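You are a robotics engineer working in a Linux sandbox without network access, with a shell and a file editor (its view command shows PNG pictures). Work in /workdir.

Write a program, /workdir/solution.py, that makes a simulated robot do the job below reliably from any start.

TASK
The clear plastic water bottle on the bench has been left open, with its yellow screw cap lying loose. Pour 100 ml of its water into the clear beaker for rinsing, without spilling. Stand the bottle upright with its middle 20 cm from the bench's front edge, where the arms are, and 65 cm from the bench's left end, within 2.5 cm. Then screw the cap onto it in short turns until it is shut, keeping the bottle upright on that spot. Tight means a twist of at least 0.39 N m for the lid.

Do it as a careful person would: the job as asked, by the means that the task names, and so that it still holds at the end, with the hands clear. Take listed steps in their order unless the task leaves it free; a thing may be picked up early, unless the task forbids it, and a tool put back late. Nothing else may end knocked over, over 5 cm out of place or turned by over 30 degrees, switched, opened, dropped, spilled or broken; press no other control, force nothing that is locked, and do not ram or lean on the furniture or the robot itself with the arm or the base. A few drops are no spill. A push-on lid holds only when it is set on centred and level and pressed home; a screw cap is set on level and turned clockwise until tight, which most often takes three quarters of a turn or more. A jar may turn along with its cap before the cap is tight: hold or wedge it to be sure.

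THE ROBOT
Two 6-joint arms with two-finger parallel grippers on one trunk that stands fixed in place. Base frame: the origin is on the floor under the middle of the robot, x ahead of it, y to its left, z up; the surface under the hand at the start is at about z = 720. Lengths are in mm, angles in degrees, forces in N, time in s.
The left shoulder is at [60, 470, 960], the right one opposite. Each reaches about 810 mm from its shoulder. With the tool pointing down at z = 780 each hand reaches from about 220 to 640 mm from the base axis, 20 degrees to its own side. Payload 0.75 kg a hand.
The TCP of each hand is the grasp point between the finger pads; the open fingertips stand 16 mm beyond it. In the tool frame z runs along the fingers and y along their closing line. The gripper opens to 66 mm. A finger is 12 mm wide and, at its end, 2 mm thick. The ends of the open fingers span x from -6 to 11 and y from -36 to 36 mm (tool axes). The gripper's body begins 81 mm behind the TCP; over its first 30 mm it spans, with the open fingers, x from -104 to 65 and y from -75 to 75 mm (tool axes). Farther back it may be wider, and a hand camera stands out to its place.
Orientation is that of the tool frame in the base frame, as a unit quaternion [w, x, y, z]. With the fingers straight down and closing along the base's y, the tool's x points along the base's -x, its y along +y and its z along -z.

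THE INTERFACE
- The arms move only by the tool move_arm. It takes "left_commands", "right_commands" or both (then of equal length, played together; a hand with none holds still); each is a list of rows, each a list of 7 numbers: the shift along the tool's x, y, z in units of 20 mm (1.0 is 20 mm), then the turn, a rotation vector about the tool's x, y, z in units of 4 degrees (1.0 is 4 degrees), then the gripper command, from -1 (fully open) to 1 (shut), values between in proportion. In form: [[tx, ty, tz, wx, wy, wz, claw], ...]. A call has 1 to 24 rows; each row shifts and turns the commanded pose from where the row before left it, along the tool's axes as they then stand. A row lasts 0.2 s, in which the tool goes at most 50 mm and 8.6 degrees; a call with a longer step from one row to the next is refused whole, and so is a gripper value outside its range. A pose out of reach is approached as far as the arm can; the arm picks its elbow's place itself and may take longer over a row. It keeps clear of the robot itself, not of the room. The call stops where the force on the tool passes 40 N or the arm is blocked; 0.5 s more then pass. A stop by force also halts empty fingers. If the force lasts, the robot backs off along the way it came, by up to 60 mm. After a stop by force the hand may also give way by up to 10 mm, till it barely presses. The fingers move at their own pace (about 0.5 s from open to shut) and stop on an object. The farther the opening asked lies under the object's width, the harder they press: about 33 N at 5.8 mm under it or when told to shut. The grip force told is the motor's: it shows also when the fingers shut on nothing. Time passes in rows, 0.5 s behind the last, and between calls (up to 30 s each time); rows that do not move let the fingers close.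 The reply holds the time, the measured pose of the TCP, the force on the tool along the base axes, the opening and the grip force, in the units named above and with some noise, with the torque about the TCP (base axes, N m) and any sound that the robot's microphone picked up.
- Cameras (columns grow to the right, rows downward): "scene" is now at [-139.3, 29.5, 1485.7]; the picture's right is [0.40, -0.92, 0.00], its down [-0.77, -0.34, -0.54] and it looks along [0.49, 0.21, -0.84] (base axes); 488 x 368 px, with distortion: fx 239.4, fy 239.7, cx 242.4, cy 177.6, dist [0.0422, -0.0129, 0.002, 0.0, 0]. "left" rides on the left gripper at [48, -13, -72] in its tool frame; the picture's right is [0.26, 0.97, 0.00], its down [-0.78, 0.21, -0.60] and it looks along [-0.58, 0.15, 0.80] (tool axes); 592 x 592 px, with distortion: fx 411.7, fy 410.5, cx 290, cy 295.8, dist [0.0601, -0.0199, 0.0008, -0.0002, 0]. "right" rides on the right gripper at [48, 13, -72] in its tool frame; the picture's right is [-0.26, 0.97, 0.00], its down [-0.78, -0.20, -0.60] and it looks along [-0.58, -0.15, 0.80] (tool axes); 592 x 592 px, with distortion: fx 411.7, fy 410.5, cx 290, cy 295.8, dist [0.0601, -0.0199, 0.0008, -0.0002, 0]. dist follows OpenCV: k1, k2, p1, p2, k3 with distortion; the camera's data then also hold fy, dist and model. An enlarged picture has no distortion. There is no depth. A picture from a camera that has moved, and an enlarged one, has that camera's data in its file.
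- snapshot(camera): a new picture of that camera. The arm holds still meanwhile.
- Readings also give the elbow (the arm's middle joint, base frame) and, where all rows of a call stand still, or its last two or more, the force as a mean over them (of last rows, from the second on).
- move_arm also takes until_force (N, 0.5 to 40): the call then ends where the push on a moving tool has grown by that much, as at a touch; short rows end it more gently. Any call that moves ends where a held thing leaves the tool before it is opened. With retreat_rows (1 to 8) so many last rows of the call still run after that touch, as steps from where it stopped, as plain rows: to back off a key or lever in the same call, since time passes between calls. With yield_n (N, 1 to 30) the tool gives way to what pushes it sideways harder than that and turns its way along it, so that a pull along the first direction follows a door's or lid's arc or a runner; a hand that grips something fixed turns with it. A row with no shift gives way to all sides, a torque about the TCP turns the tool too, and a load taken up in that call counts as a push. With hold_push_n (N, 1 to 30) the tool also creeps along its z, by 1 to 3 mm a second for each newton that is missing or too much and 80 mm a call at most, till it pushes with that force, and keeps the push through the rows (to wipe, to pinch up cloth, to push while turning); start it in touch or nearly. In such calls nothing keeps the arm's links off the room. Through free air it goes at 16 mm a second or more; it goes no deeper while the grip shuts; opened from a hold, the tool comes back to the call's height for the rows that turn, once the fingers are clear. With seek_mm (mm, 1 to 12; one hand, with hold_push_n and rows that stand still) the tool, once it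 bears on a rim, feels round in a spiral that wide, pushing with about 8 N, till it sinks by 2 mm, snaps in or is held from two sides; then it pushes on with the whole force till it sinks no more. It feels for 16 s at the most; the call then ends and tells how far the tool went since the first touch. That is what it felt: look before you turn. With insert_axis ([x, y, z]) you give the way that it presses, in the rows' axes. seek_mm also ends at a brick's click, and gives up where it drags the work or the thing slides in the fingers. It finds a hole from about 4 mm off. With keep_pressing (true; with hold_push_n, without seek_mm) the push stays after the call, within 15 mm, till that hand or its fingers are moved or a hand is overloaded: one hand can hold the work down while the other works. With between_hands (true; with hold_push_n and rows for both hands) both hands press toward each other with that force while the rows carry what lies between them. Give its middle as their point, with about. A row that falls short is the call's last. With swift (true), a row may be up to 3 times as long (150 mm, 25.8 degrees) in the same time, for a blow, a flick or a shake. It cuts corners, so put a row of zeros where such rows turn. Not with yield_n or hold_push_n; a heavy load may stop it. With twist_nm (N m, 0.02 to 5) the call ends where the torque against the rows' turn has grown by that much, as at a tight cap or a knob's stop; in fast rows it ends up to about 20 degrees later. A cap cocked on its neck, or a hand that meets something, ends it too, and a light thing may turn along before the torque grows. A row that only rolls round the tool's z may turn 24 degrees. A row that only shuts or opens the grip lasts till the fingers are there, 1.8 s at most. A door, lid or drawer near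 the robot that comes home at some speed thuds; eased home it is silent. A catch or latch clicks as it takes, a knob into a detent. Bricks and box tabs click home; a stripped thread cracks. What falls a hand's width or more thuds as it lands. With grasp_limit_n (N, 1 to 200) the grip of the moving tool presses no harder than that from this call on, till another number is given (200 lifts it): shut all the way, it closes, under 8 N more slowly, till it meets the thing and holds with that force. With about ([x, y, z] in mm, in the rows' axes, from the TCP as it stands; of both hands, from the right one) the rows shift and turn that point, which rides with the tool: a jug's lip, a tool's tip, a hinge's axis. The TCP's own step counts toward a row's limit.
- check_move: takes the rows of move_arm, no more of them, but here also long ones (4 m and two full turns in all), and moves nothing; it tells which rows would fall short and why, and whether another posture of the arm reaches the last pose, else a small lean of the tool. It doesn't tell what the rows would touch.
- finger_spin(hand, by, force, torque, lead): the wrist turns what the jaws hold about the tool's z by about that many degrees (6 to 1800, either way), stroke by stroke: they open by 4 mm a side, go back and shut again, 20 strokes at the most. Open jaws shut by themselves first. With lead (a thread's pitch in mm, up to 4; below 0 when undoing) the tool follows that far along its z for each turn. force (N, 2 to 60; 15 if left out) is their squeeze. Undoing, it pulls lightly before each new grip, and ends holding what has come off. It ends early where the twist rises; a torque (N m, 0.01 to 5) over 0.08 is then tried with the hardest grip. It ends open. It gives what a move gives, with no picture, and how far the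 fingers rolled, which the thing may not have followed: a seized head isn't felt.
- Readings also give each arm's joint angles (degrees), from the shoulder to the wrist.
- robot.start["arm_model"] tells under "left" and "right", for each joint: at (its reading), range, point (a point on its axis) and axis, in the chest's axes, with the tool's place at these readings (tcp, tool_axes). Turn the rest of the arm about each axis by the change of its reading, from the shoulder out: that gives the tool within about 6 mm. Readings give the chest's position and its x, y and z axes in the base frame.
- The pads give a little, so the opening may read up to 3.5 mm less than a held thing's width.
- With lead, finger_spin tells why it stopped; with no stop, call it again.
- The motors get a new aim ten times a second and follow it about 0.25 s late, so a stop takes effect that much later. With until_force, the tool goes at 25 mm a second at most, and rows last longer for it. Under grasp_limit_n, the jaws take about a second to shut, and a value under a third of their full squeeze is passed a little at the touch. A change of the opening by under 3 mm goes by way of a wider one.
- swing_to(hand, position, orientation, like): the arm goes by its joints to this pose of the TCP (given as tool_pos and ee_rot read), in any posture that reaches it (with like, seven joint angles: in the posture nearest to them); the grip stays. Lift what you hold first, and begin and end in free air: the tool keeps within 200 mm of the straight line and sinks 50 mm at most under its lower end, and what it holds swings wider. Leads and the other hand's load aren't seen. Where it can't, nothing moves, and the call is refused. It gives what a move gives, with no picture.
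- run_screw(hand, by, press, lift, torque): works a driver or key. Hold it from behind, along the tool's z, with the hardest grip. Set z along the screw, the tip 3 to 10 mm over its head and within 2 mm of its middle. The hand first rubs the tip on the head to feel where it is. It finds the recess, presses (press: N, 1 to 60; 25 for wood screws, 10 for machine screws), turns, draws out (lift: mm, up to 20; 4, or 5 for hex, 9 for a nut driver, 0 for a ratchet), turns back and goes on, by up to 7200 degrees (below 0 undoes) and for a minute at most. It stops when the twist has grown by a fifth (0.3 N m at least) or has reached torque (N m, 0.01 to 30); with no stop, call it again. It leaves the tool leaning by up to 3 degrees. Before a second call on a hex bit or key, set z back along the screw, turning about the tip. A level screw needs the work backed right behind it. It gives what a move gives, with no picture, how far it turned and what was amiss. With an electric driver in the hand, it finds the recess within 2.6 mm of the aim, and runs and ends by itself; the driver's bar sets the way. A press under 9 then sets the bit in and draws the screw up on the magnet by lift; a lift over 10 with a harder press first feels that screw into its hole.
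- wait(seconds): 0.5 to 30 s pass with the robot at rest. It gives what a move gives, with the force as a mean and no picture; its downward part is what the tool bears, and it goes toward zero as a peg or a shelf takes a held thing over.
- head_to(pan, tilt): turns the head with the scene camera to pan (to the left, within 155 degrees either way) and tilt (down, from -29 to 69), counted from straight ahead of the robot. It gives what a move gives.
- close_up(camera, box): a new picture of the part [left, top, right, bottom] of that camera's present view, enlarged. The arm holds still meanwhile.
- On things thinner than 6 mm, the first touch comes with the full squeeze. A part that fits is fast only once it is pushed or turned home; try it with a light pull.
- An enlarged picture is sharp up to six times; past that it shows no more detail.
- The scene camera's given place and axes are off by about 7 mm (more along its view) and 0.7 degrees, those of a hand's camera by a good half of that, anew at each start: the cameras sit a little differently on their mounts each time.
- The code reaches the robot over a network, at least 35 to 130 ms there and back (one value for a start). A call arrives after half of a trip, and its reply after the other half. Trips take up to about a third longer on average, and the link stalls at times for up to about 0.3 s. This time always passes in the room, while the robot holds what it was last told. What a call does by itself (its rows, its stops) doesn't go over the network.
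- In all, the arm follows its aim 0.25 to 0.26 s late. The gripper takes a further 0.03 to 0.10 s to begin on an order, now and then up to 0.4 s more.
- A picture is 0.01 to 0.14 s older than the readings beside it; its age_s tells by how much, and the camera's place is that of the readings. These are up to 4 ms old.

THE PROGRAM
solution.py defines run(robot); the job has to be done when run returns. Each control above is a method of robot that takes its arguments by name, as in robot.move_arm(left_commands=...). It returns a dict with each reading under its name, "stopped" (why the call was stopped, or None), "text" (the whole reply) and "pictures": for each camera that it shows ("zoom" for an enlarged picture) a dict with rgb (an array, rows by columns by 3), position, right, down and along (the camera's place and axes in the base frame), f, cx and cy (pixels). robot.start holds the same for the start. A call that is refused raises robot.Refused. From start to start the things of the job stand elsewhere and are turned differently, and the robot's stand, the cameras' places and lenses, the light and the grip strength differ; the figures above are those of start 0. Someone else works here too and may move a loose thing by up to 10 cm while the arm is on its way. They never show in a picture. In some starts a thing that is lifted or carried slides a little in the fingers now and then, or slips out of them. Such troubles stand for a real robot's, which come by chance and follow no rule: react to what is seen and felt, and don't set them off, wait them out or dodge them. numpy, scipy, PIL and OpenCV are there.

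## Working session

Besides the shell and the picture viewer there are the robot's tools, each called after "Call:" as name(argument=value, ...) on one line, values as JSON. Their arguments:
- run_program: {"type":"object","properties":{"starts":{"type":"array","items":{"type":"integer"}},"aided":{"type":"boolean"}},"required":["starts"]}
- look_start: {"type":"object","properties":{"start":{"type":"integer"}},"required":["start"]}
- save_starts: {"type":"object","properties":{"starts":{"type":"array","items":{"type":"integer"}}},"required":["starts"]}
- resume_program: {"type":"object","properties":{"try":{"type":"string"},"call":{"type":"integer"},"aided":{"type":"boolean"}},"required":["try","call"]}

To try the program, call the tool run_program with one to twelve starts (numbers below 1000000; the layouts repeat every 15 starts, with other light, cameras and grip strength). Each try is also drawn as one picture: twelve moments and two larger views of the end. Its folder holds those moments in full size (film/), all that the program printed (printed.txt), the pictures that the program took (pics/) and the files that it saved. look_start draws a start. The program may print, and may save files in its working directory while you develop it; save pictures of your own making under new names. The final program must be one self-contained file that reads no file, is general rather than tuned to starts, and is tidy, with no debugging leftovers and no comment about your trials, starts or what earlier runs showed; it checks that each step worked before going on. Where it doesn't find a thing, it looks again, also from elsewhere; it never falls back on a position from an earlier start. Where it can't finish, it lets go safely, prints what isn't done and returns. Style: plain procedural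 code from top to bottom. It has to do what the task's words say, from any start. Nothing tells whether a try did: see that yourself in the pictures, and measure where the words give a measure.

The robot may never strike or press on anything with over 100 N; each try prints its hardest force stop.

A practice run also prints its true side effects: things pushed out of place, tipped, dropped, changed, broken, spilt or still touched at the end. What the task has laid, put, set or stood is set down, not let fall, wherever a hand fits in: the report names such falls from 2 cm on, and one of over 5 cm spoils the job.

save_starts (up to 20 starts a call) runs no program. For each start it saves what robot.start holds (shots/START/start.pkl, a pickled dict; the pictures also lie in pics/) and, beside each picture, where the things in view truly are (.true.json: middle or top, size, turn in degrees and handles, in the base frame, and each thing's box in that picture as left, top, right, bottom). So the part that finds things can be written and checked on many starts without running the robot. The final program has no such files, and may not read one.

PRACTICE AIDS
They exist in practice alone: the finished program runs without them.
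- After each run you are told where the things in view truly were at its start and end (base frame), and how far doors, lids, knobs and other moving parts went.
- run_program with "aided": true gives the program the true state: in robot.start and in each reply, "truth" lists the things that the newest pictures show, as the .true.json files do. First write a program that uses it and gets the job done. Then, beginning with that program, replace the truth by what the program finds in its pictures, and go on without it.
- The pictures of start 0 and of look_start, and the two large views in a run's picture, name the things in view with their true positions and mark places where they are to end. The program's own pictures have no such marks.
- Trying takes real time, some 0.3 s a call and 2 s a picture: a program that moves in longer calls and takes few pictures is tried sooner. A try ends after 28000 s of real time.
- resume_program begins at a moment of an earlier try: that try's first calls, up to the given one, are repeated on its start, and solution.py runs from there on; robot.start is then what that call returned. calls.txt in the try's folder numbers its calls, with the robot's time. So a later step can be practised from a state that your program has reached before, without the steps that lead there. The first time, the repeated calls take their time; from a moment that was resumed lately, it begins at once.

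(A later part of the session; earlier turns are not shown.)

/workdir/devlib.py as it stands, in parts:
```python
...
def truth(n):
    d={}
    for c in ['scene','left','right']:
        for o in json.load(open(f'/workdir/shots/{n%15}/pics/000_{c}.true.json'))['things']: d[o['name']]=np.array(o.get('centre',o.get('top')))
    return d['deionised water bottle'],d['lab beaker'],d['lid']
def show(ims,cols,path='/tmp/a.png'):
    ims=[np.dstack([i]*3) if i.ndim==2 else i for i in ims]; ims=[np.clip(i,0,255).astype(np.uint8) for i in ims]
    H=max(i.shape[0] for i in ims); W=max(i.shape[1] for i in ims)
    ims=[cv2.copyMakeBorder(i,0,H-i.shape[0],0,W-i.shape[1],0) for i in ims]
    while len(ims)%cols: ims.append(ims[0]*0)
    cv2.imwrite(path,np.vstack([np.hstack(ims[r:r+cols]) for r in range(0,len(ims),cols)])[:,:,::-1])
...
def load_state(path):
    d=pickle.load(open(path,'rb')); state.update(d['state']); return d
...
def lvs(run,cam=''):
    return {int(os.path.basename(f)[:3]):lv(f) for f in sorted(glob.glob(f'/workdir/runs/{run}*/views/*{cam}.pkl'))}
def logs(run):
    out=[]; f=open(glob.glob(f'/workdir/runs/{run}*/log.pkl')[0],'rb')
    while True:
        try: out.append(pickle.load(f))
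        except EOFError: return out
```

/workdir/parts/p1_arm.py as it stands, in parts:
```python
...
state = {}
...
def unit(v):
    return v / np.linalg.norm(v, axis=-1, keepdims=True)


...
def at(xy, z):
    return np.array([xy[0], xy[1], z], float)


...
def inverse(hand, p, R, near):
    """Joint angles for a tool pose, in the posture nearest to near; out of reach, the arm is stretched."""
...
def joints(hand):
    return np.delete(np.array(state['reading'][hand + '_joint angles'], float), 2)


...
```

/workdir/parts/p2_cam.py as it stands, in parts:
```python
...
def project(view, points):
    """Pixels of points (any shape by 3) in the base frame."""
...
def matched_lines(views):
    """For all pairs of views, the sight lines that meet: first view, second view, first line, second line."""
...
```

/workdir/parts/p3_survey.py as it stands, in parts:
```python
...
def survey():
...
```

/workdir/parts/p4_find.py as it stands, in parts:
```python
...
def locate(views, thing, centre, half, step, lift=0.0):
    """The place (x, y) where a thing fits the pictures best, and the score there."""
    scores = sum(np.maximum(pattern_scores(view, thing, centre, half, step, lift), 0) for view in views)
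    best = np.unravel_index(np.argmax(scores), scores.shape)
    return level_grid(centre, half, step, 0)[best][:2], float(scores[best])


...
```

```bash
cd /workdir
cat t12.py; cat > t20.py <<'E'
from devlib import *
load_state('runs/014_start8/turned.pkl')
for l in logs('014'):
    state['reading']=l['reading']
    q=joints('left'); c=inverse('left',*l['cmd']['left'],q)
    print(l['n'], 'q',q,'cmd(before)-q',c-q, l['reading']['left_force'])
E
python3 t20.py | head -40
```

```text
from devlib import *
def rp(r,h):
    w,x,y,z=r[h+'_ee_rot']; return np.array(r[h+'_tool_pos']),Rotation.from_quat([x,y,z,w]).as_matrix()
def lagdata(run):
    L=logs(run); out=[]
    for h in SIDE:
        prev=None
        for a,b in zip(L,L[1:]):
            q=np.delete(a['reading'][h+'_joint angles'],2); qr=inverse(h,*rp(a['reading'],h),q); qc=inverse(h,*b['cmd'][h],q)
            if prev is not None and h+'_commands' in a['args'] and b['cmd'][h][0] is not None and not np.allclose(a['cmd'][h][0],b['cmd'][h][0],atol=1e-9): out.append((h,a['n'],qr-prev,qc-qr,qr))
            prev=qr
    return out
if __name__=='__main__':
  for run in sys.argv[1:]:
    D=lagdata(run); dq=np.array([d[2] for d in D]); lag=np.array([d[3] for d in D]); H=np.array([d[0] for d in D])
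    for h in SIDE:
      print(run,h)
      for j in range(6):
        print('  j',j+1,'up',np.sort(lag[(dq[:,j]>2)&(H==h),j]),'down',np.sort(lag[(dq[:,j]<-2)&(H==h),j]))
2 q [ 53.5  41.   38.  -12.8  83.5  34.1] cmd(before)-q [ -3.94  -0.47   8.48  11.23  -8.71 -31.74] [-17.2, 25.1, -10.6]
4 q [ 53.5  41.   40.7 -12.8  80.3  34.8] cmd(before)-q [-0.34  3.72 -5.7   0.11  5.1   0.04] [3.3, -5.2, 7.4]
5 q [ 53.2  43.9  40.6 -13.1  80.4  35.7] cmd(before)-q [-0.28  0.22 -0.63  0.35  0.67 -0.26] [-9.1, 12.1, -3.1]
6 q [ 52.9  44.2  40.8 -12.8  80.2  35.8] cmd(before)-q [-0.48  2.35 -0.57  0.15  0.75  0.3 ] [3.2, -6.0, 7.1]
7 q [ 52.8  44.   44.3 -12.8  77.6  35.9] cmd(before)-q [-0.63  2.43 -2.59  0.37  2.21  0.3 ] [9.3, -12.1, 6.6]
8 q [ 52.8  44.1  44.4 -12.7  77.5  35.8] cmd(before)-q [-0.62  1.83 -0.27  0.31  0.38  0.53] [-8.2, 10.8, -4.1]
9 q [ 52.8  44.   45.2 -13.   76.3  36.7] cmd(before)-q [-0.57  1.64 -0.97  0.53  1.25 -0.17] [14.1, -17.9, 6.7]
10 q [ 53.   44.   45.5 -13.1  76.1  36.7] cmd(before)-q [-0.62  1.23 -0.56  0.31  0.59  0.25] [14.3, -19.3, 3.5]
11 q [ 53.   43.9  45.6 -13.1  76.1  36.5] cmd(before)-q [-0.52  0.99 -0.29  0.41  0.38  0.2 ] [17.5, -23.2, 5.8]
12 q [ 52.9  43.9  46.2 -13.1  75.5  36.4] cmd(before)-q [-0.44  0.72 -0.6   0.45  0.71  0.13] [17.7, -23.4, 5.2]
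13 q [ 52.9  43.4  47.7 -13.1  74.   36.2] cmd(before)-q [-0.49  0.96 -1.1   0.58  1.23  0.33] [18.9, -25.5, 7.1]
15 q [ 46.3  40.6  52.7   8.7  69.8 -33.6] cmd(before)-q [  6.1    3.5   -5.07 -21.2    4.4   70.4 ] [-24.1, 22.7, -14.8]
17 q [ 46.2  40.6  52.7   8.9  69.8 -33.7] cmd(before)-q [-0.51  1.16 -0.8  -0.21 -0.14  0.03] [3.5, -3.1, 1.9]
18 q [ 52.7  41.4  48.7 -12.6  73.3  35.8] cmd(before)-q [ -7.01   0.36   3.2   21.29  -3.64 -69.47] [-17.1, 22.2, -5.2]
19 q [ 52.8  42.8  47.6 -12.9  74.6  36.7] cmd(before)-q [-0.4   1.3   0.03  0.4  -0.4   0.1 ] [-17.9, 23.9, -5.2]
20 q [ 53.1  42.8  47.6 -13.3  74.6  37. ] cmd(before)-q [-0.41  2.46 -0.26  0.3   0.26  0.74] [2.4, -2.2, 5.4]
21 q [ 53.1  43.   48.1 -13.1  74.2  37.2] cmd(before)-q [-0.2   2.24 -0.08 -0.09  0.22  0.79] [-6.9, 9.5, 0.2]
22 q [ 53.1  43.1  48.1 -13.   74.3  36.8] cmd(before)-q [-0.23  2.12  0.68  0.02 -0.21  1.11] [-10.6, 14.0, -2.1]
23 q [ 53.1  43.1  48.  -13.   74.4  36.8] cmd(before)-q [-0.26  2.05  0.9  -0.07 -0.22  0.88] [-9.8, 13.5, 0.5]
24 q [ 47.1  38.9  56.3   6.8  66.2 -32.1] cmd(before)-q [  5.74   6.25  -7.4  -19.87   7.98  69.78] [-17.0, 15.8, -1.2]
26 q [ 47.1  38.9  56.3   7.   66.3 -32.2] cmd(before)-q [-0.38  2.25 -0.08 -0.72 -0.02 -0.22] [-8.7, 9.8, -3.1]
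27 q [ 53.1  42.2  50.3 -12.9  73.1  36.5] cmd(before)-q [ -6.38  -1.05   5.92  19.18  -6.82 -68.92] [-17.0, 25.1, -5.8]
28 q [ 53.3  42.6  49.2 -13.5  73.9  37.4] cmd(before)-q [-0.46  2.55 -0.3   0.43  0.28  0.28] [-13.8, 18.1, -3.1]
29 q [ 53.4  42.7  49.2 -13.6  73.9  37.8] cmd(before)-q [-0.38  2.74 -1.14  0.25  0.74  0.51] [-16.9, 23.3, -5.2]
30 q [ 53.4  42.9  48.7 -13.4  74.2  37.7] cmd(before)-q [-0.45  2.48 -0.71  0.35  0.3   0.45] [-12.2, 15.7, -0.3]
31 q [ 47.2  39.4  55.6   6.6  66.8 -31.9] cmd(before)-q [  5.75   5.98  -7.61 -19.65   7.7   70.05] [-20.5, 21.7, -0.8]
33 q [ 47.1  39.4  55.4   6.8  67.  -32.1] cmd(before)-q [-0.37  2.11 -0.31 -0.19 -0.08  0.16] [-9.2, 9.8, -3.2]
34 q [ 53.3  43.   48.5 -13.1  74.1  37.4] cmd(before)-q [ -6.57  -1.49   6.59  19.71  -7.18 -69.34] [-18.7, 24.8, -6.1]
35 q [ 53.3  43.   48.5 -13.2  74.   37.5] cmd(before)-q [-0.35  2.38 -0.51  0.15  0.5   0.65] [4.3, -5.6, 5.4]
36 q [ 47.2  39.2  56.    6.6  66.6 -32. ] cmd(before)-q [  5.75   6.18  -8.01 -19.65   7.9   70.15] [-19.5, 18.4, -2.1]
38 q [ 47.2  39.2  55.9   6.7  66.8 -32.2] cmd(before)-q [-0.47  2.31 -0.81 -0.09  0.12  0.26] [-8.9, 9.1, -4.1]
39 q [ 53.3  42.9  48.5 -13.1  74.1  37.5] cmd(before)-q [ -6.57  -1.39   6.59  19.71  -7.18 -69.44] [-18.1, 24.5, -5.9]
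40 q [ 53.3  42.9  48.9 -13.2  73.8  37.6] cmd(before)-q [-0.35  2.48 -0.91  0.15  0.7   0.55] [8.1, -10.4, 6.0]
41 q [ 53.3  42.9  49.8 -13.2  73.2  37.5] cmd(before)-q [-0.31  2.14 -0.88  0.07  0.66  0.61] [11.1, -14.8, 4.3]
42 q [ 53.3  42.8  51.  -13.3  72.5  37.4] cmd(before)-q [-0.3   1.59 -1.08  0.18  0.73  0.48] [19.2, -26.2, 1.3]
43 q [ 53.3  42.9  50.  -13.1  73.2  37.3] cmd(before)-q [-0.26  0.74 -0.13 -0.07  0.11  0.51] [-1.9, 2.9, -9.3]
44 q [ 53.3  42.8  49.6 -13.1  73.6  37.3] cmd(before)-q [-0.26  0.65 -0.9   0.04  0.5   0.46] [1.2, -1.0, -8.7]
45 q [ 53.3  42.5  49.3 -13.5  73.6  37.3] cmd(before)-q [-0.29  0.59 -0.79  0.36  0.47  0.6 ] [-0.1, -0.1, -7.9]
46 q [ 53.3  42.2  49.3 -13.3  73.2  37.7] cmd(before)-q [-0.3   0.43 -0.7   0.03  0.64  0.4 ] [18.2, -26.3, 3.8]
47 q [ 53.3  42.2  49.4 -13.3  73.1  37.7] cmd(before)-q [-0.32  0.27 -0.34  0.2   0.4   0.67] [14.2, -20.6, 1.9]
```

```bash
cd /workdir
sed -n '/^def run(robot)/,$p' runs/008_start0/solution.py; sed -n '/^def run(robot)/,$p' runs/009_start0/solution.py; grep -n -A14 'def pour_pose' runs/009_start0/solution.py;  grep -n -A14 'def choose_pour_yaw' runs/009_start0/solution.py; cat runs/009_start0/printed.txt | head -30; ls runs/009_start0/views; ls t*.py
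cat > t20.py <<'E'
from devlib import *
for l in logs('014')[-8:]: print(l['n'],l['reading']['right_force'],l['reading']['stopped'])
E
python3 t20.py
```

```text
def run(robot):
    d = restore(robot, '/workdir/runs/006_start0/tilted.pkl')
    beaker, yaw, pitch = d['beaker'], d['yaw'], d['pitch']
    wide = snapshot('left')
    def pose(t):
        R = rot(-t * heading(yaw)) @ pointing(yaw, pitch)
        axis = rot(-t * heading(yaw)) @ Z
        return at(beaker, 850) - 8 * heading(yaw + 90) - 91 * axis, R
    move('right', *pose(80), turn=2); settle('right', *pose(80), within=2)
    for t in (84, 86, 87, 88, 89, 90, 91, 92, 93, 94):
        move_by = rot(-(t - state.get('tilt', 80)) * heading(yaw)); state['tilt'] = t
        p, R = state['command']['right']
        drive('right', [inverse('right', p + pose(t)[0] - tool('right')[0], move_by @ R, joints('right'))], turn=1)
        look_at('left', at(beaker, 790), 90, wide)
        call('wait', seconds=4)
        print(t, np.degrees(np.arccos(-tool('right')[1][2, 0])), tool('right')[0], pose(t)[0], state['reading']['right_mean force'], state['reading']['right_wrist_torque']); tell('tilt')
        look_at('left', at(beaker, 760), 55, wide); look_at('scene', at(beaker, 790), 110, state['wide'])
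        if 'sound' in state['reading']['text']: print(state['reading']['text'])
def run(robot):
    d = restore(robot, '/workdir/runs/006_start0/tilted.pkl')
    beaker, yaw, pitch = d['beaker'], d['yaw'], d['pitch']
    state['reading'] = robot.start; state['command']['right'] = read_pose('right')
    wide = snapshot('left')
    p, R = state['command']['right']
    drive('right', [inverse('right', p + 10 * Z, rot(12 * heading(yaw)) @ R, joints('right'))], turn=3)
    for i in range(3):
        look_at('left', at(beaker, 750), 50, wide)
        call('wait', seconds=1.5)
    nudge('right', 60 * Z - 60 * heading(yaw + 90), step=10)
    for e in (8, 15, 22, 30, 45, 60):
        R = pointing(yaw - 90, min(e + 30, 85))
        cam = at(beaker, 750) + 210 * (np.cos(np.radians(e)) * heading(yaw + 90) + np.sin(np.radians(e)) * Z)
        p = cam - R @ [48, -13, -72]
        move('left', p, R, rest=2); print(e, p, tool('left')[0], joints('left'))
        wide = snapshot('left')
        look_at('left', at(beaker, 750), 50, wide)
    look_at('scene', at(beaker, 750), 50, state['wide'])
516:def pour_pose(beaker, yaw, pitch, tilt):
517-    """The right hand's pose with the bottle tilted to its left, toward the beaker."""
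518-    z = np.interp(tilt, [0, 65], [CARRY_Z, POUR_Z])
519-    return at(beaker, z) - (BOTTLE_HEIGHT - GRIP_HEIGHT + 10) * heading(yaw + 90), rot(-tilt * heading(yaw)) @ pointing(yaw, pitch)
520-
521-
522-def choose_pour_yaw(beaker, pitch):
523-    score, yaw = max((fitness('right', [pour_pose(beaker, yaw, pitch, tilt) for tilt in (0, 65, 100)], SIDE_GRIP, []) - abs(yaw - 25) / 150, yaw)
524-                     for yaw in range(-10, 91, 5))
525-    print('pour yaw', score, yaw)
526-    return yaw
527-
528-
529-import pickle, time
530-np.set_printoptions(precision=2, suppress=True, linewidth=170)
522:def choose_pour_yaw(beaker, pitch):
523-    score, yaw = max((fitness('right', [pour_pose(beaker, yaw, pitch, tilt) for tilt in (0, 65, 100)], SIDE_GRIP, []) - abs(yaw - 25) / 150, yaw)
524-                     for yaw in range(-10, 91, 5))
525-    print('pour yaw', score, yaw)
526-    return yaw
527-
528-
529-import pickle, time
530-np.set_printoptions(precision=2, suppress=True, linewidth=170)
531-def keep(name, **more):
532-    pickle.dump(dict(state={k: v for k, v in state.items() if k != 'robot'}, **more), open(name + '.pkl', 'wb'))
533-    print('KEPT', name, 'call', state['robot']._n)
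534-def restore(robot, path):
535-    d = pickle.load(open(path, 'rb')); state.update(d['state']); state['robot'] = robot; return d
536-def tell(tag, names=('deionised water bottle', 'lab beaker', 'lid')):
8 [404.86 157.76 772.72] [406.2  154.92 778.4 ] [  32.2   33.5  124.2  129.2   36.4 -159.9]
15 [406.42 154.43 787.38] [401.06 157.5  776.1 ] [  33.6   31.   122.1  114.4   26.3 -143.3]
22 [408.71 149.5  801.48] [403.16 152.84 789.82] [  35.5   28.   117.6   81.5   19.5 -108.5]
30 [412.2  142.02 816.65] [408.35 146.25 803.87] [ 37.7  26.9 110.7  37.7  22.8 -63.2]
45 [421.   123.16 841.37] [422.12 124.2  845.17] [ 41.6  29.1  92.3   6.9  46.3 -30.6]
60 [434.77  93.63 864.32] [434.76  95.02 866.93] [ 44.6  37.7  70.9   0.1  67.8 -22.6]
002_left.pkl
004_left.pkl
006_left.pkl
008_left.pkl
012_left.pkl
013_left.pkl
015_left.pkl
016_left.pkl
018_left.pkl
019_left.pkl
021_left.pkl
022_left.pkl
024_left.pkl
025_left.pkl
027_left.pkl
028_left.pkl
029_scene.pkl
t1.py
t10.py
t11.py
t12.py
t2.py
t20.py
t3.py
t4.py
t5.py
t6.py
t7.py
43 [-0.2, -0.1, 0.7] None
44 [0.8, 0.2, -0.5] None
45 [-0.1, -0.7, 0.2] None
46 [-0.1, 0.2, 0.0] None
47 [1.6, -0.1, 0.7] None
48 [-0.3, -0.4, -0.4] None
49 [0.5, 0.7, 0.5] None
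50 [-0.8, -1.2, 0.3] stopped in row 7 (left hand): the torque grew by the amount asked; the commanded pose is now the measured one
```

```bash
cd /workdir && cat > t21.py <<'E'
from devlib import *
V=lvs('009')
ims=[]
for k in (4,22,25):
    v=V[k]; print(k,v['rgb'].shape,v['p'],v['K'][0,0])
    ims.append(v['rgb'])
for k in (4,22,25):
    f=cv2.GaussianBlur(V[k]['rgb'].astype(np.float32),(0,0),1.5); t=np.log(f[...,2]+5)-np.log(f[...,0]+5); t-=np.median(t)
    ims.append(np.clip(100+t*1500,0,255))
show(ims,3)
E
python3 t21.py
```

```text
4 (592, 592, 3) [350.93 220.94 863.48] 1344.1
22 (592, 592, 3) [367.59 212.69 845.12] 1232.4
25 (592, 592, 3) [386.1  180.15 902.71] 1242.0
```

View /tmp/a.png

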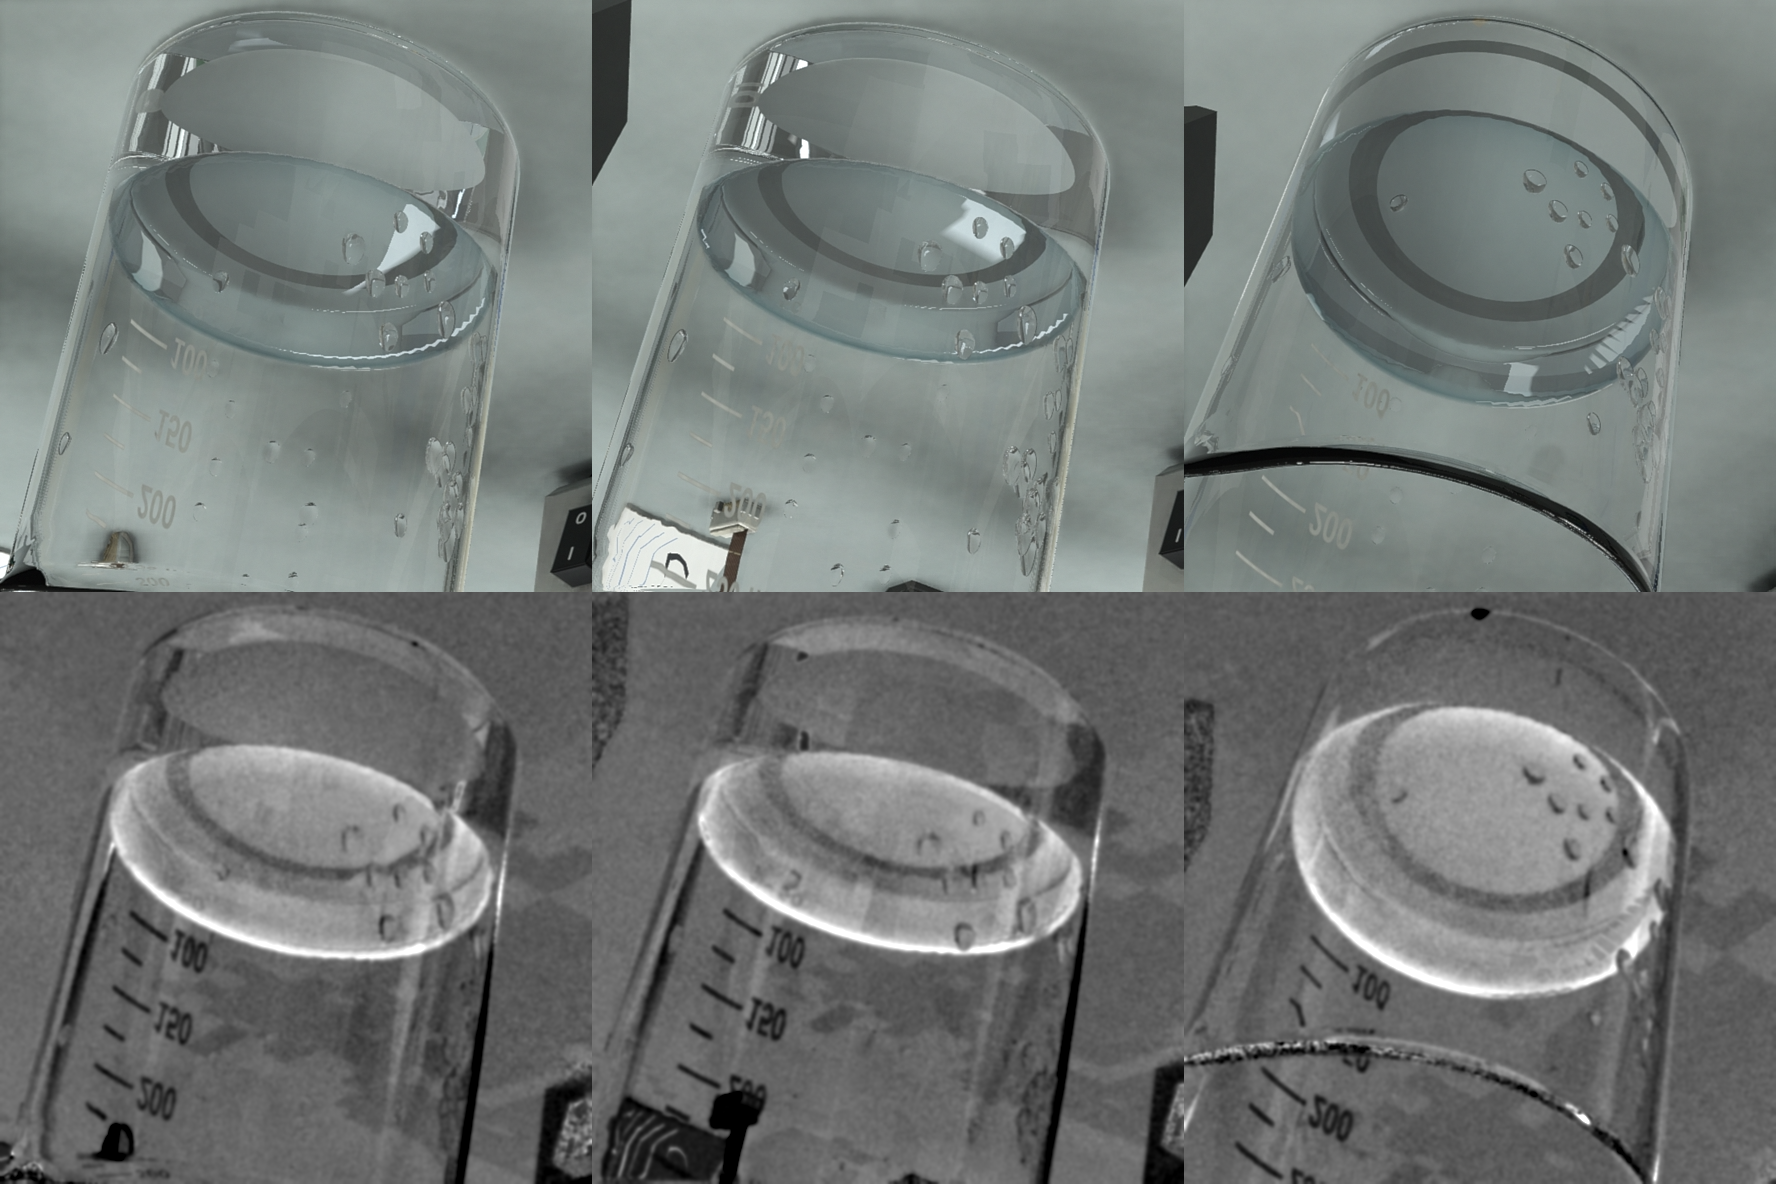

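```bash
cd /workdir && cat > t22.py <<'E'
from devlib import *
for s in (8,2,6):
    d=load_state(f'runs/010_start{s}/survey.pkl'); views=d['views']
    first,second,la,lb=matched_lines(views)
    p=np.array([v['p'] for v in views]); R=np.array([v['R'] for v in views])
    a=unit(np.einsum('nij,nj->ni',R[first],la)); b=unit(np.einsum('nij,nj->ni',R[second],lb))
    n=np.cross(a,b); base=p[second]-p[first]
    t=(np.cross(base,b)*n).sum(1)/(n*n).sum(1); P=p[first]+a*t[:,None]
    miss=np.abs((base*unit(n)).sum(1)); ang=np.linalg.norm(n,axis=1)
    ok=(miss<1)&(ang>0.15)&(P[:,0]>200)&(P[:,0]<950)&(np.abs(P[:,1])<600)
    h,e=np.histogram(P[ok,2],np.arange(705,745,1.0)); print(s,ok.sum()); print(dict(zip(e.astype(int).tolist(),h.tolist())))
    print(state['errors'],state['mounts'])
    bo,be,cap=truth(s)
    for thing,c in (('bottle',bo),('beaker',be),('cap',cap)):
        vs=[v for v in views[5:] if (np.abs(project(v,at(c,760))-296)<230).all()]
        res=[(locate(vs,thing,c[:2],12,0.5,lift)) for lift in np.arange(-8,8.1,1)]
        k=np.argmax([r[1] for r in res]); print(thing,len(vs),'lift',k-8,res[k][0]-c[:2],np.array([r[1] for r in res])[max(k-2,0):k+3])
E
python3 t22.py
```

```text
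8 2153
{705: 1, 706: 1, 707: 0, 708: 0, 709: 0, 710: 0, 711: 1, 712: 1, 713: 0, 714: 0, 715: 3, 716: 4, 717: 3, 718: 11, 719: 19, 720: 53, 721: 109, 722: 158, 723: 74, 724: 54, 725: 36, 726: 20, 727: 11, 728: 17, 729: 15, 730: 17, 731: 15, 732: 9, 733: 8, 734: 9, 735: 10, 736: 18, 737: 26, 738: 26, 739: 16, 740: 13, 741: 17, 742: 10, 743: 9}
{'left': array([-0.34,  0.19, -0.44,  1.7 , -1.59, -1.63, -0.04, -0.01,  0.  ,  0.71,  0.12, -0.39]), 'right': array([-0.15,  0.07,  0.08, -1.04, -0.46,  0.95,  0.06, -0.04, -0.  ,  0.83, -0.27,  0.46])} {'left': array([ 0.37, -0.21, -0.13, -1.73,  2.93,  2.42]), 'right': array([-0.13,  0.4 ,  0.34, -2.52, -1.91, -3.83]), 'scene': array([-0.54, -0.12,  0.21, -0.35,  2.77, -2.09])}
bottle 18 lift -1 [ 5.  -4.5] [7.58 8.66 8.93 8.61 7.76]
beaker 10 lift 0 [ 7.5 -3.5] [7.3  7.67 7.75 7.34 6.49]
cap 4 lift -2 [ 7.5 -3. ] [3.41 3.43 3.44 3.43 3.42]
2 2104
{705: 0, 706: 2, 707: 1, 708: 1, 709: 2, 710: 1, 711: 1, 712: 2, 713: 4, 714: 1, 715: 4, 716: 4, 717: 0, 718: 3, 719: 8, 720: 5, 721: 5, 722: 14, 723: 37, 724: 44, 725: 25, 726: 15, 727: 15, 728: 14, 729: 11, 730: 12, 731: 12, 732: 10, 733: 18, 734: 13, 735: 12, 736: 11, 737: 8, 738: 5, 739: 10, 740: 26, 741: 34, 742: 18, 743: 9}
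{'left': array([-0.35, -0.41, -0.13,  1.2 , -1.1 ,  1.21, -0.05,  0.19,  0.  , -0.34,  0.59,  0.49]), 'right': array([-0.25, -0.12, -0.13,  0.46, -1.73,  0.61,  0.  , -0.12, -0.  , -2.12,  0.04, -0.88])} {'left': array([ 0.18, -0.03, -0.02, -0.58, -1.02,  3.24]), 'right': array([ 0.03, -0.17, -0.13,  0.12,  0.16, -3.73]), 'scene': array([ 0.86,  0.14, -0.46,  1.42, -5.14,  2.56])}
bottle 2 lift 0 [ 5.5 -1.5] [0.66 0.66 0.67 0.66 0.66]
beaker 18 lift 2 [ 3. -2.] [12.05 12.96 13.49 13.44 12.47]
cap 2 lift -1 [ 5. -2.] [1.41 1.43 1.44 1.44 1.43]
6 2276
{705: 0, 706: 0, 707: 0, 708: 2, 709: 0, 710: 1, 711: 0, 712: 1, 713: 2, 714: 0, 715: 0, 716: 1, 717: 1, 718: 3, 719: 10, 720: 11, 721: 22, 722: 73, 723: 170, 724: 80, 725: 44, 726: 43, 727: 19, 728: 16, 729: 16, 730: 24, 731: 9, 732: 15, 733: 18, 734: 8, 735: 9, 736: 12, 737: 9, 738: 7, 739: 24, 740: 28, 741: 16, 742: 12, 743: 13}
{'left': array([ 0.2 ,  0.06, -0.01, -1.24,  0.19, -1.89,  0.06, -0.22, -0.  ,  0.35, -1.42, -0.01]), 'right': array([ 1.34, -0.34, -0.04, -3.87, -1.47, -2.9 , -0.22,  0.18,  0.01, -1.62,  1.92, -0.84])} {'left': array([ 0.17, -0.16, -0.06, -0.5 ,  0.93, -0.6 ]), 'right': array([-0.18,  0.24,  0.15, -2.91, -1.86,  1.67]), 'scene': array([ 0.2 , -0.15,  0.24,  1.13, -4.37, -0.59])}
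bottle 18 lift 0 [2. 0.] [7.22 8.33 8.58 8.58 8.23]
beaker 17 lift 1 [0.5 1. ] [11.17 11.88 12.16 11.63 10.24]
cap 2 lift -5 [-1.  -2.5] [1. 1. 1. 1. 1.]
```

```bash
cd /workdir && ls -lt t*.py | head -5; cat t11.py; echo ------; cat t10.py; ls runs/011_start8/views runs/012_start8/views runs/013_start8/views; cat runs/011_start8/printed.txt | cut -c1-200
cat > t23.py <<'E'
from devlib import *
V=lvs('011'); ks=[k for k in V if V[k]['camera']!='scene']; print(ks)
W=lvs('014')
ims=[cv2.resize(V[k]['rgb'],(400,400),interpolation=cv2.INTER_AREA) for k in ks]+[cv2.resize(W[k]['rgb'],(400,400),interpolation=cv2.INTER_AREA) for k in (3,52,53)]
show(ims,5)
E
python3 t23.py
```

```text
-rw-r--r-- 1 agent agent 1135 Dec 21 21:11 t22.py
-rw-r--r-- 1 agent agent  338 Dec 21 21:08 t21.py
-rw-r--r-- 1 agent agent  114 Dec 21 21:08 t20.py
-rw-r--r-- 1 agent agent  114 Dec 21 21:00 t10.py
-rw-r--r-- 1 agent agent  945 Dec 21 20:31 t12.py
from devlib import *
state['errors']={h:np.zeros(12) for h in SIDE}
def reach(h,p,R): return np.linalg.norm(p-WRIST_TO_TCP*R[:,2]-shoulder(h))
for g in sorted(set(BENCH.values())):
    goal=np.array([350,10.])+g; yaw0=bearing(goal-shoulder('left')[:2]); print('goal',goal,yaw0.round())
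    for lean in (0,10,15,20,25):
        out=[]
        for ph in (-30,0,30):
            R=pointing(yaw0+ph,90-lean); p=at(goal,950)-10*R[:,2]
            q=inverse('left',p,R,np.array([40,30,50,0,90,0.])); out.append('%4d %s'%(reach('left',p,R),q.round().astype(int)))
        print('  ',lean,*out)
for n in range(15):
    b,k,l=truth(n); goal=np.array([350,10.])+BENCH[n]; ob=[(k[:2],BEAKER_RADIUS+5,BEAKER_HEIGHT)]
    s=''
    for place in (b[:2],goal):
        for pitch in (0,10,20,30):
            f=[(fitness('right',side_grip_poses(place,y,pitch),SIDE_GRIP,ob),y) for y in range(-10,121,5)]
            ok=[y for v,y in f if v>0.3]; s+=' %4.1f %-9s'%(max(f)[0],'%d..%d'%(ok[0],ok[-1]) if ok else '-')
        s+=' |'
    print(n,b[:2],k[:2],s)
------
from devlib import *
V=lvs('013'); print(list(V))
show([v['rgb'][::-1,::-1][200:,100:500] for v in V.values()],3)
runs/011_start8/views:
002_scene.pkl
003_scene.pkl
007_right.pkl
012_right.pkl
020_right.pkl
022_right.pkl
028_right.pkl
031_scene.pkl
041_left.pkl
046_left.pkl
067_left.pkl
069_left.pkl
072_left.pkl
080_right.pkl
100_right.pkl
103_right.pkl
109_left.pkl
122_left.pkl

runs/012_start8/views:
007_left.pkl
038_left.pkl
039_scene.pkl
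047_left.pkl
048_scene.pkl

runs/013_start8/views:
003_left.pkl
016_left.pkl
019_left.pkl
032_left.pkl
035_left.pkl
048_left.pkl
find bottle [ 617.  -103.5] 0.7600175142288208
find beaker [485. 105.] 0.7117121815681458
side grip 0.5856592043564167 40 10
settle right 1 [-0.8  0.8  1.7] [ 0.1 -0.   0.4]
[ 614.9 -103.8] 0.6395259499549866
settle right 3 [-0.1 -0.4  1.8] [ 0.1 -0.3 -0. ]
[ 615.2 -103.8] 0.7361133694648743
settle right 1 [ 0.3  0.8 -0.4] [-0.3 -0.2  0.3]
(array([ 615.8, -103.5]), 0.5873509049415588)
grip 58.8 32.2
[ 616.4 -102.9] 0.6418720483779907
ring [-88.03   0.77 -13.53]
  T gripped 90.9 bottle [612.0, -98.0, 826.0] tilt 0 yaw 11.0; beaker [477.0, 108.0, 767.0] tilt 0 yaw 6.0;
settle right 3 [ 1.6 -0.3  1.7] [ 0.3 -0.2 -0.3]
  T lifted 96.0 bottle [612.0, -97.0, 939.0] tilt 1 yaw 12.0; beaker [477.0, 108.0, 767.0] tilt 0 yaw 6.0;
KEPT take_bottle call 28
find cap [396.5  97.5] 0.9459936022758484
cap grip 0.5643422930386411 -27.90673931789989
settle left 6 [-0.8 -0.5 -1.1] [0.1 0.  0.1]
[397.1  96. ] 0.9999998807907104
settle left 3 [-0.9  0.8  0.4] [-0.2 -0.   0.2]
[396.8  96.3] 0.996986448764801
settle left 11 [-0.6  0.4 -1.4] [ 0.3  0.1 -0.2]
[-0.4, -0.9, 17.7]
grip 30.7 33.0
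  T cap gripped 129.5 bottle [424.0, -229.0, 924.0] tilt 1 yaw 11.0; beaker [477.0, 108.0, 767.0] tilt 0 yaw 6.0; lid [392.0, 104.0, 726.0] tilt 0 yaw -89.0;
  T cap lifted 131.5 bottle [424.0, -229.0, 924.0] tilt 1 yaw 11.0; beaker [477.0, 108.0, 767.0] tilt 0 yaw 6.0; lid [392.0, 99.0, 804.0] tilt 2 yaw -91.0;
KEPT take_cap call 73
stand 0.9400508972175639 55
settle right 3 [ 0.2 -0.1  2. ] [ 0.2 -0.  -0.1]
10 [-0.77  0.88  2.57] [-4.1, -5.3, 3.6]
6 [ 0.94 -1.63 -0.64] [-7.3, -7.5, 5.4]
3 [-1.17  1.06  0.87] [-6.6, -8.7, 3.1]
0 [-0.05 -0.45 -0.65] [-7.1, -9.3, 8.1]
-2 [-0.83 -0.65 -2.54] [-4.7, -6.0, 7.7]
-4 [-0.93 -1.15 -4.35] [-3.6, -5.2, 11.1]
  T down 155.5 bottle [452.0, 12.0, 827.0] tilt 0 yaw 26.0; beaker [477.0, 108.0, 767.0] tilt 0 yaw 6.0; lid [407.0, 193.0, 996.0] tilt 2 yaw -91.0;
(array([457.53,   7.49]), 0.5921664237976074) [456.03   7.49] [456.47   6.6  830.42]
  T released 157.4 bottle [453.0, 12.0, 826.0] tilt 0 yaw 26.0; beaker [477.0, 108.0, 767.0] tilt 0 yaw 6.0; lid [407.0, 193.0, 997.0] tilt 2 yaw -91.0;
grip 58.9 31.7
[457.53   8.09]
  T held 159.3 bottle [453.0, 12.0, 827.0] tilt 0 yaw 26.0; beaker [477.0, 108.0, 767.0] tilt 0 yaw 6.0; lid [407.0, 193.0, 997.0] tilt 2 yaw -91.0;
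KEPT stand_bottle call 103
settle left 3 [ 0.2 -0.2 -0.5] [ 0.  -0.1 -0.1]
(array([457.53,   9.89]), 0.7080729603767395)
settle left 11 [0.6 0.3 0.1] [ 0.  -0.1 -0. ]
(array([457.83,   9.29]), 0.5449693202972412)
KEPT over call 121
[7, 12, 20, 22, 28, 41, 46, 67, 69, 72, 80, 100, 103, 109, 122]
```

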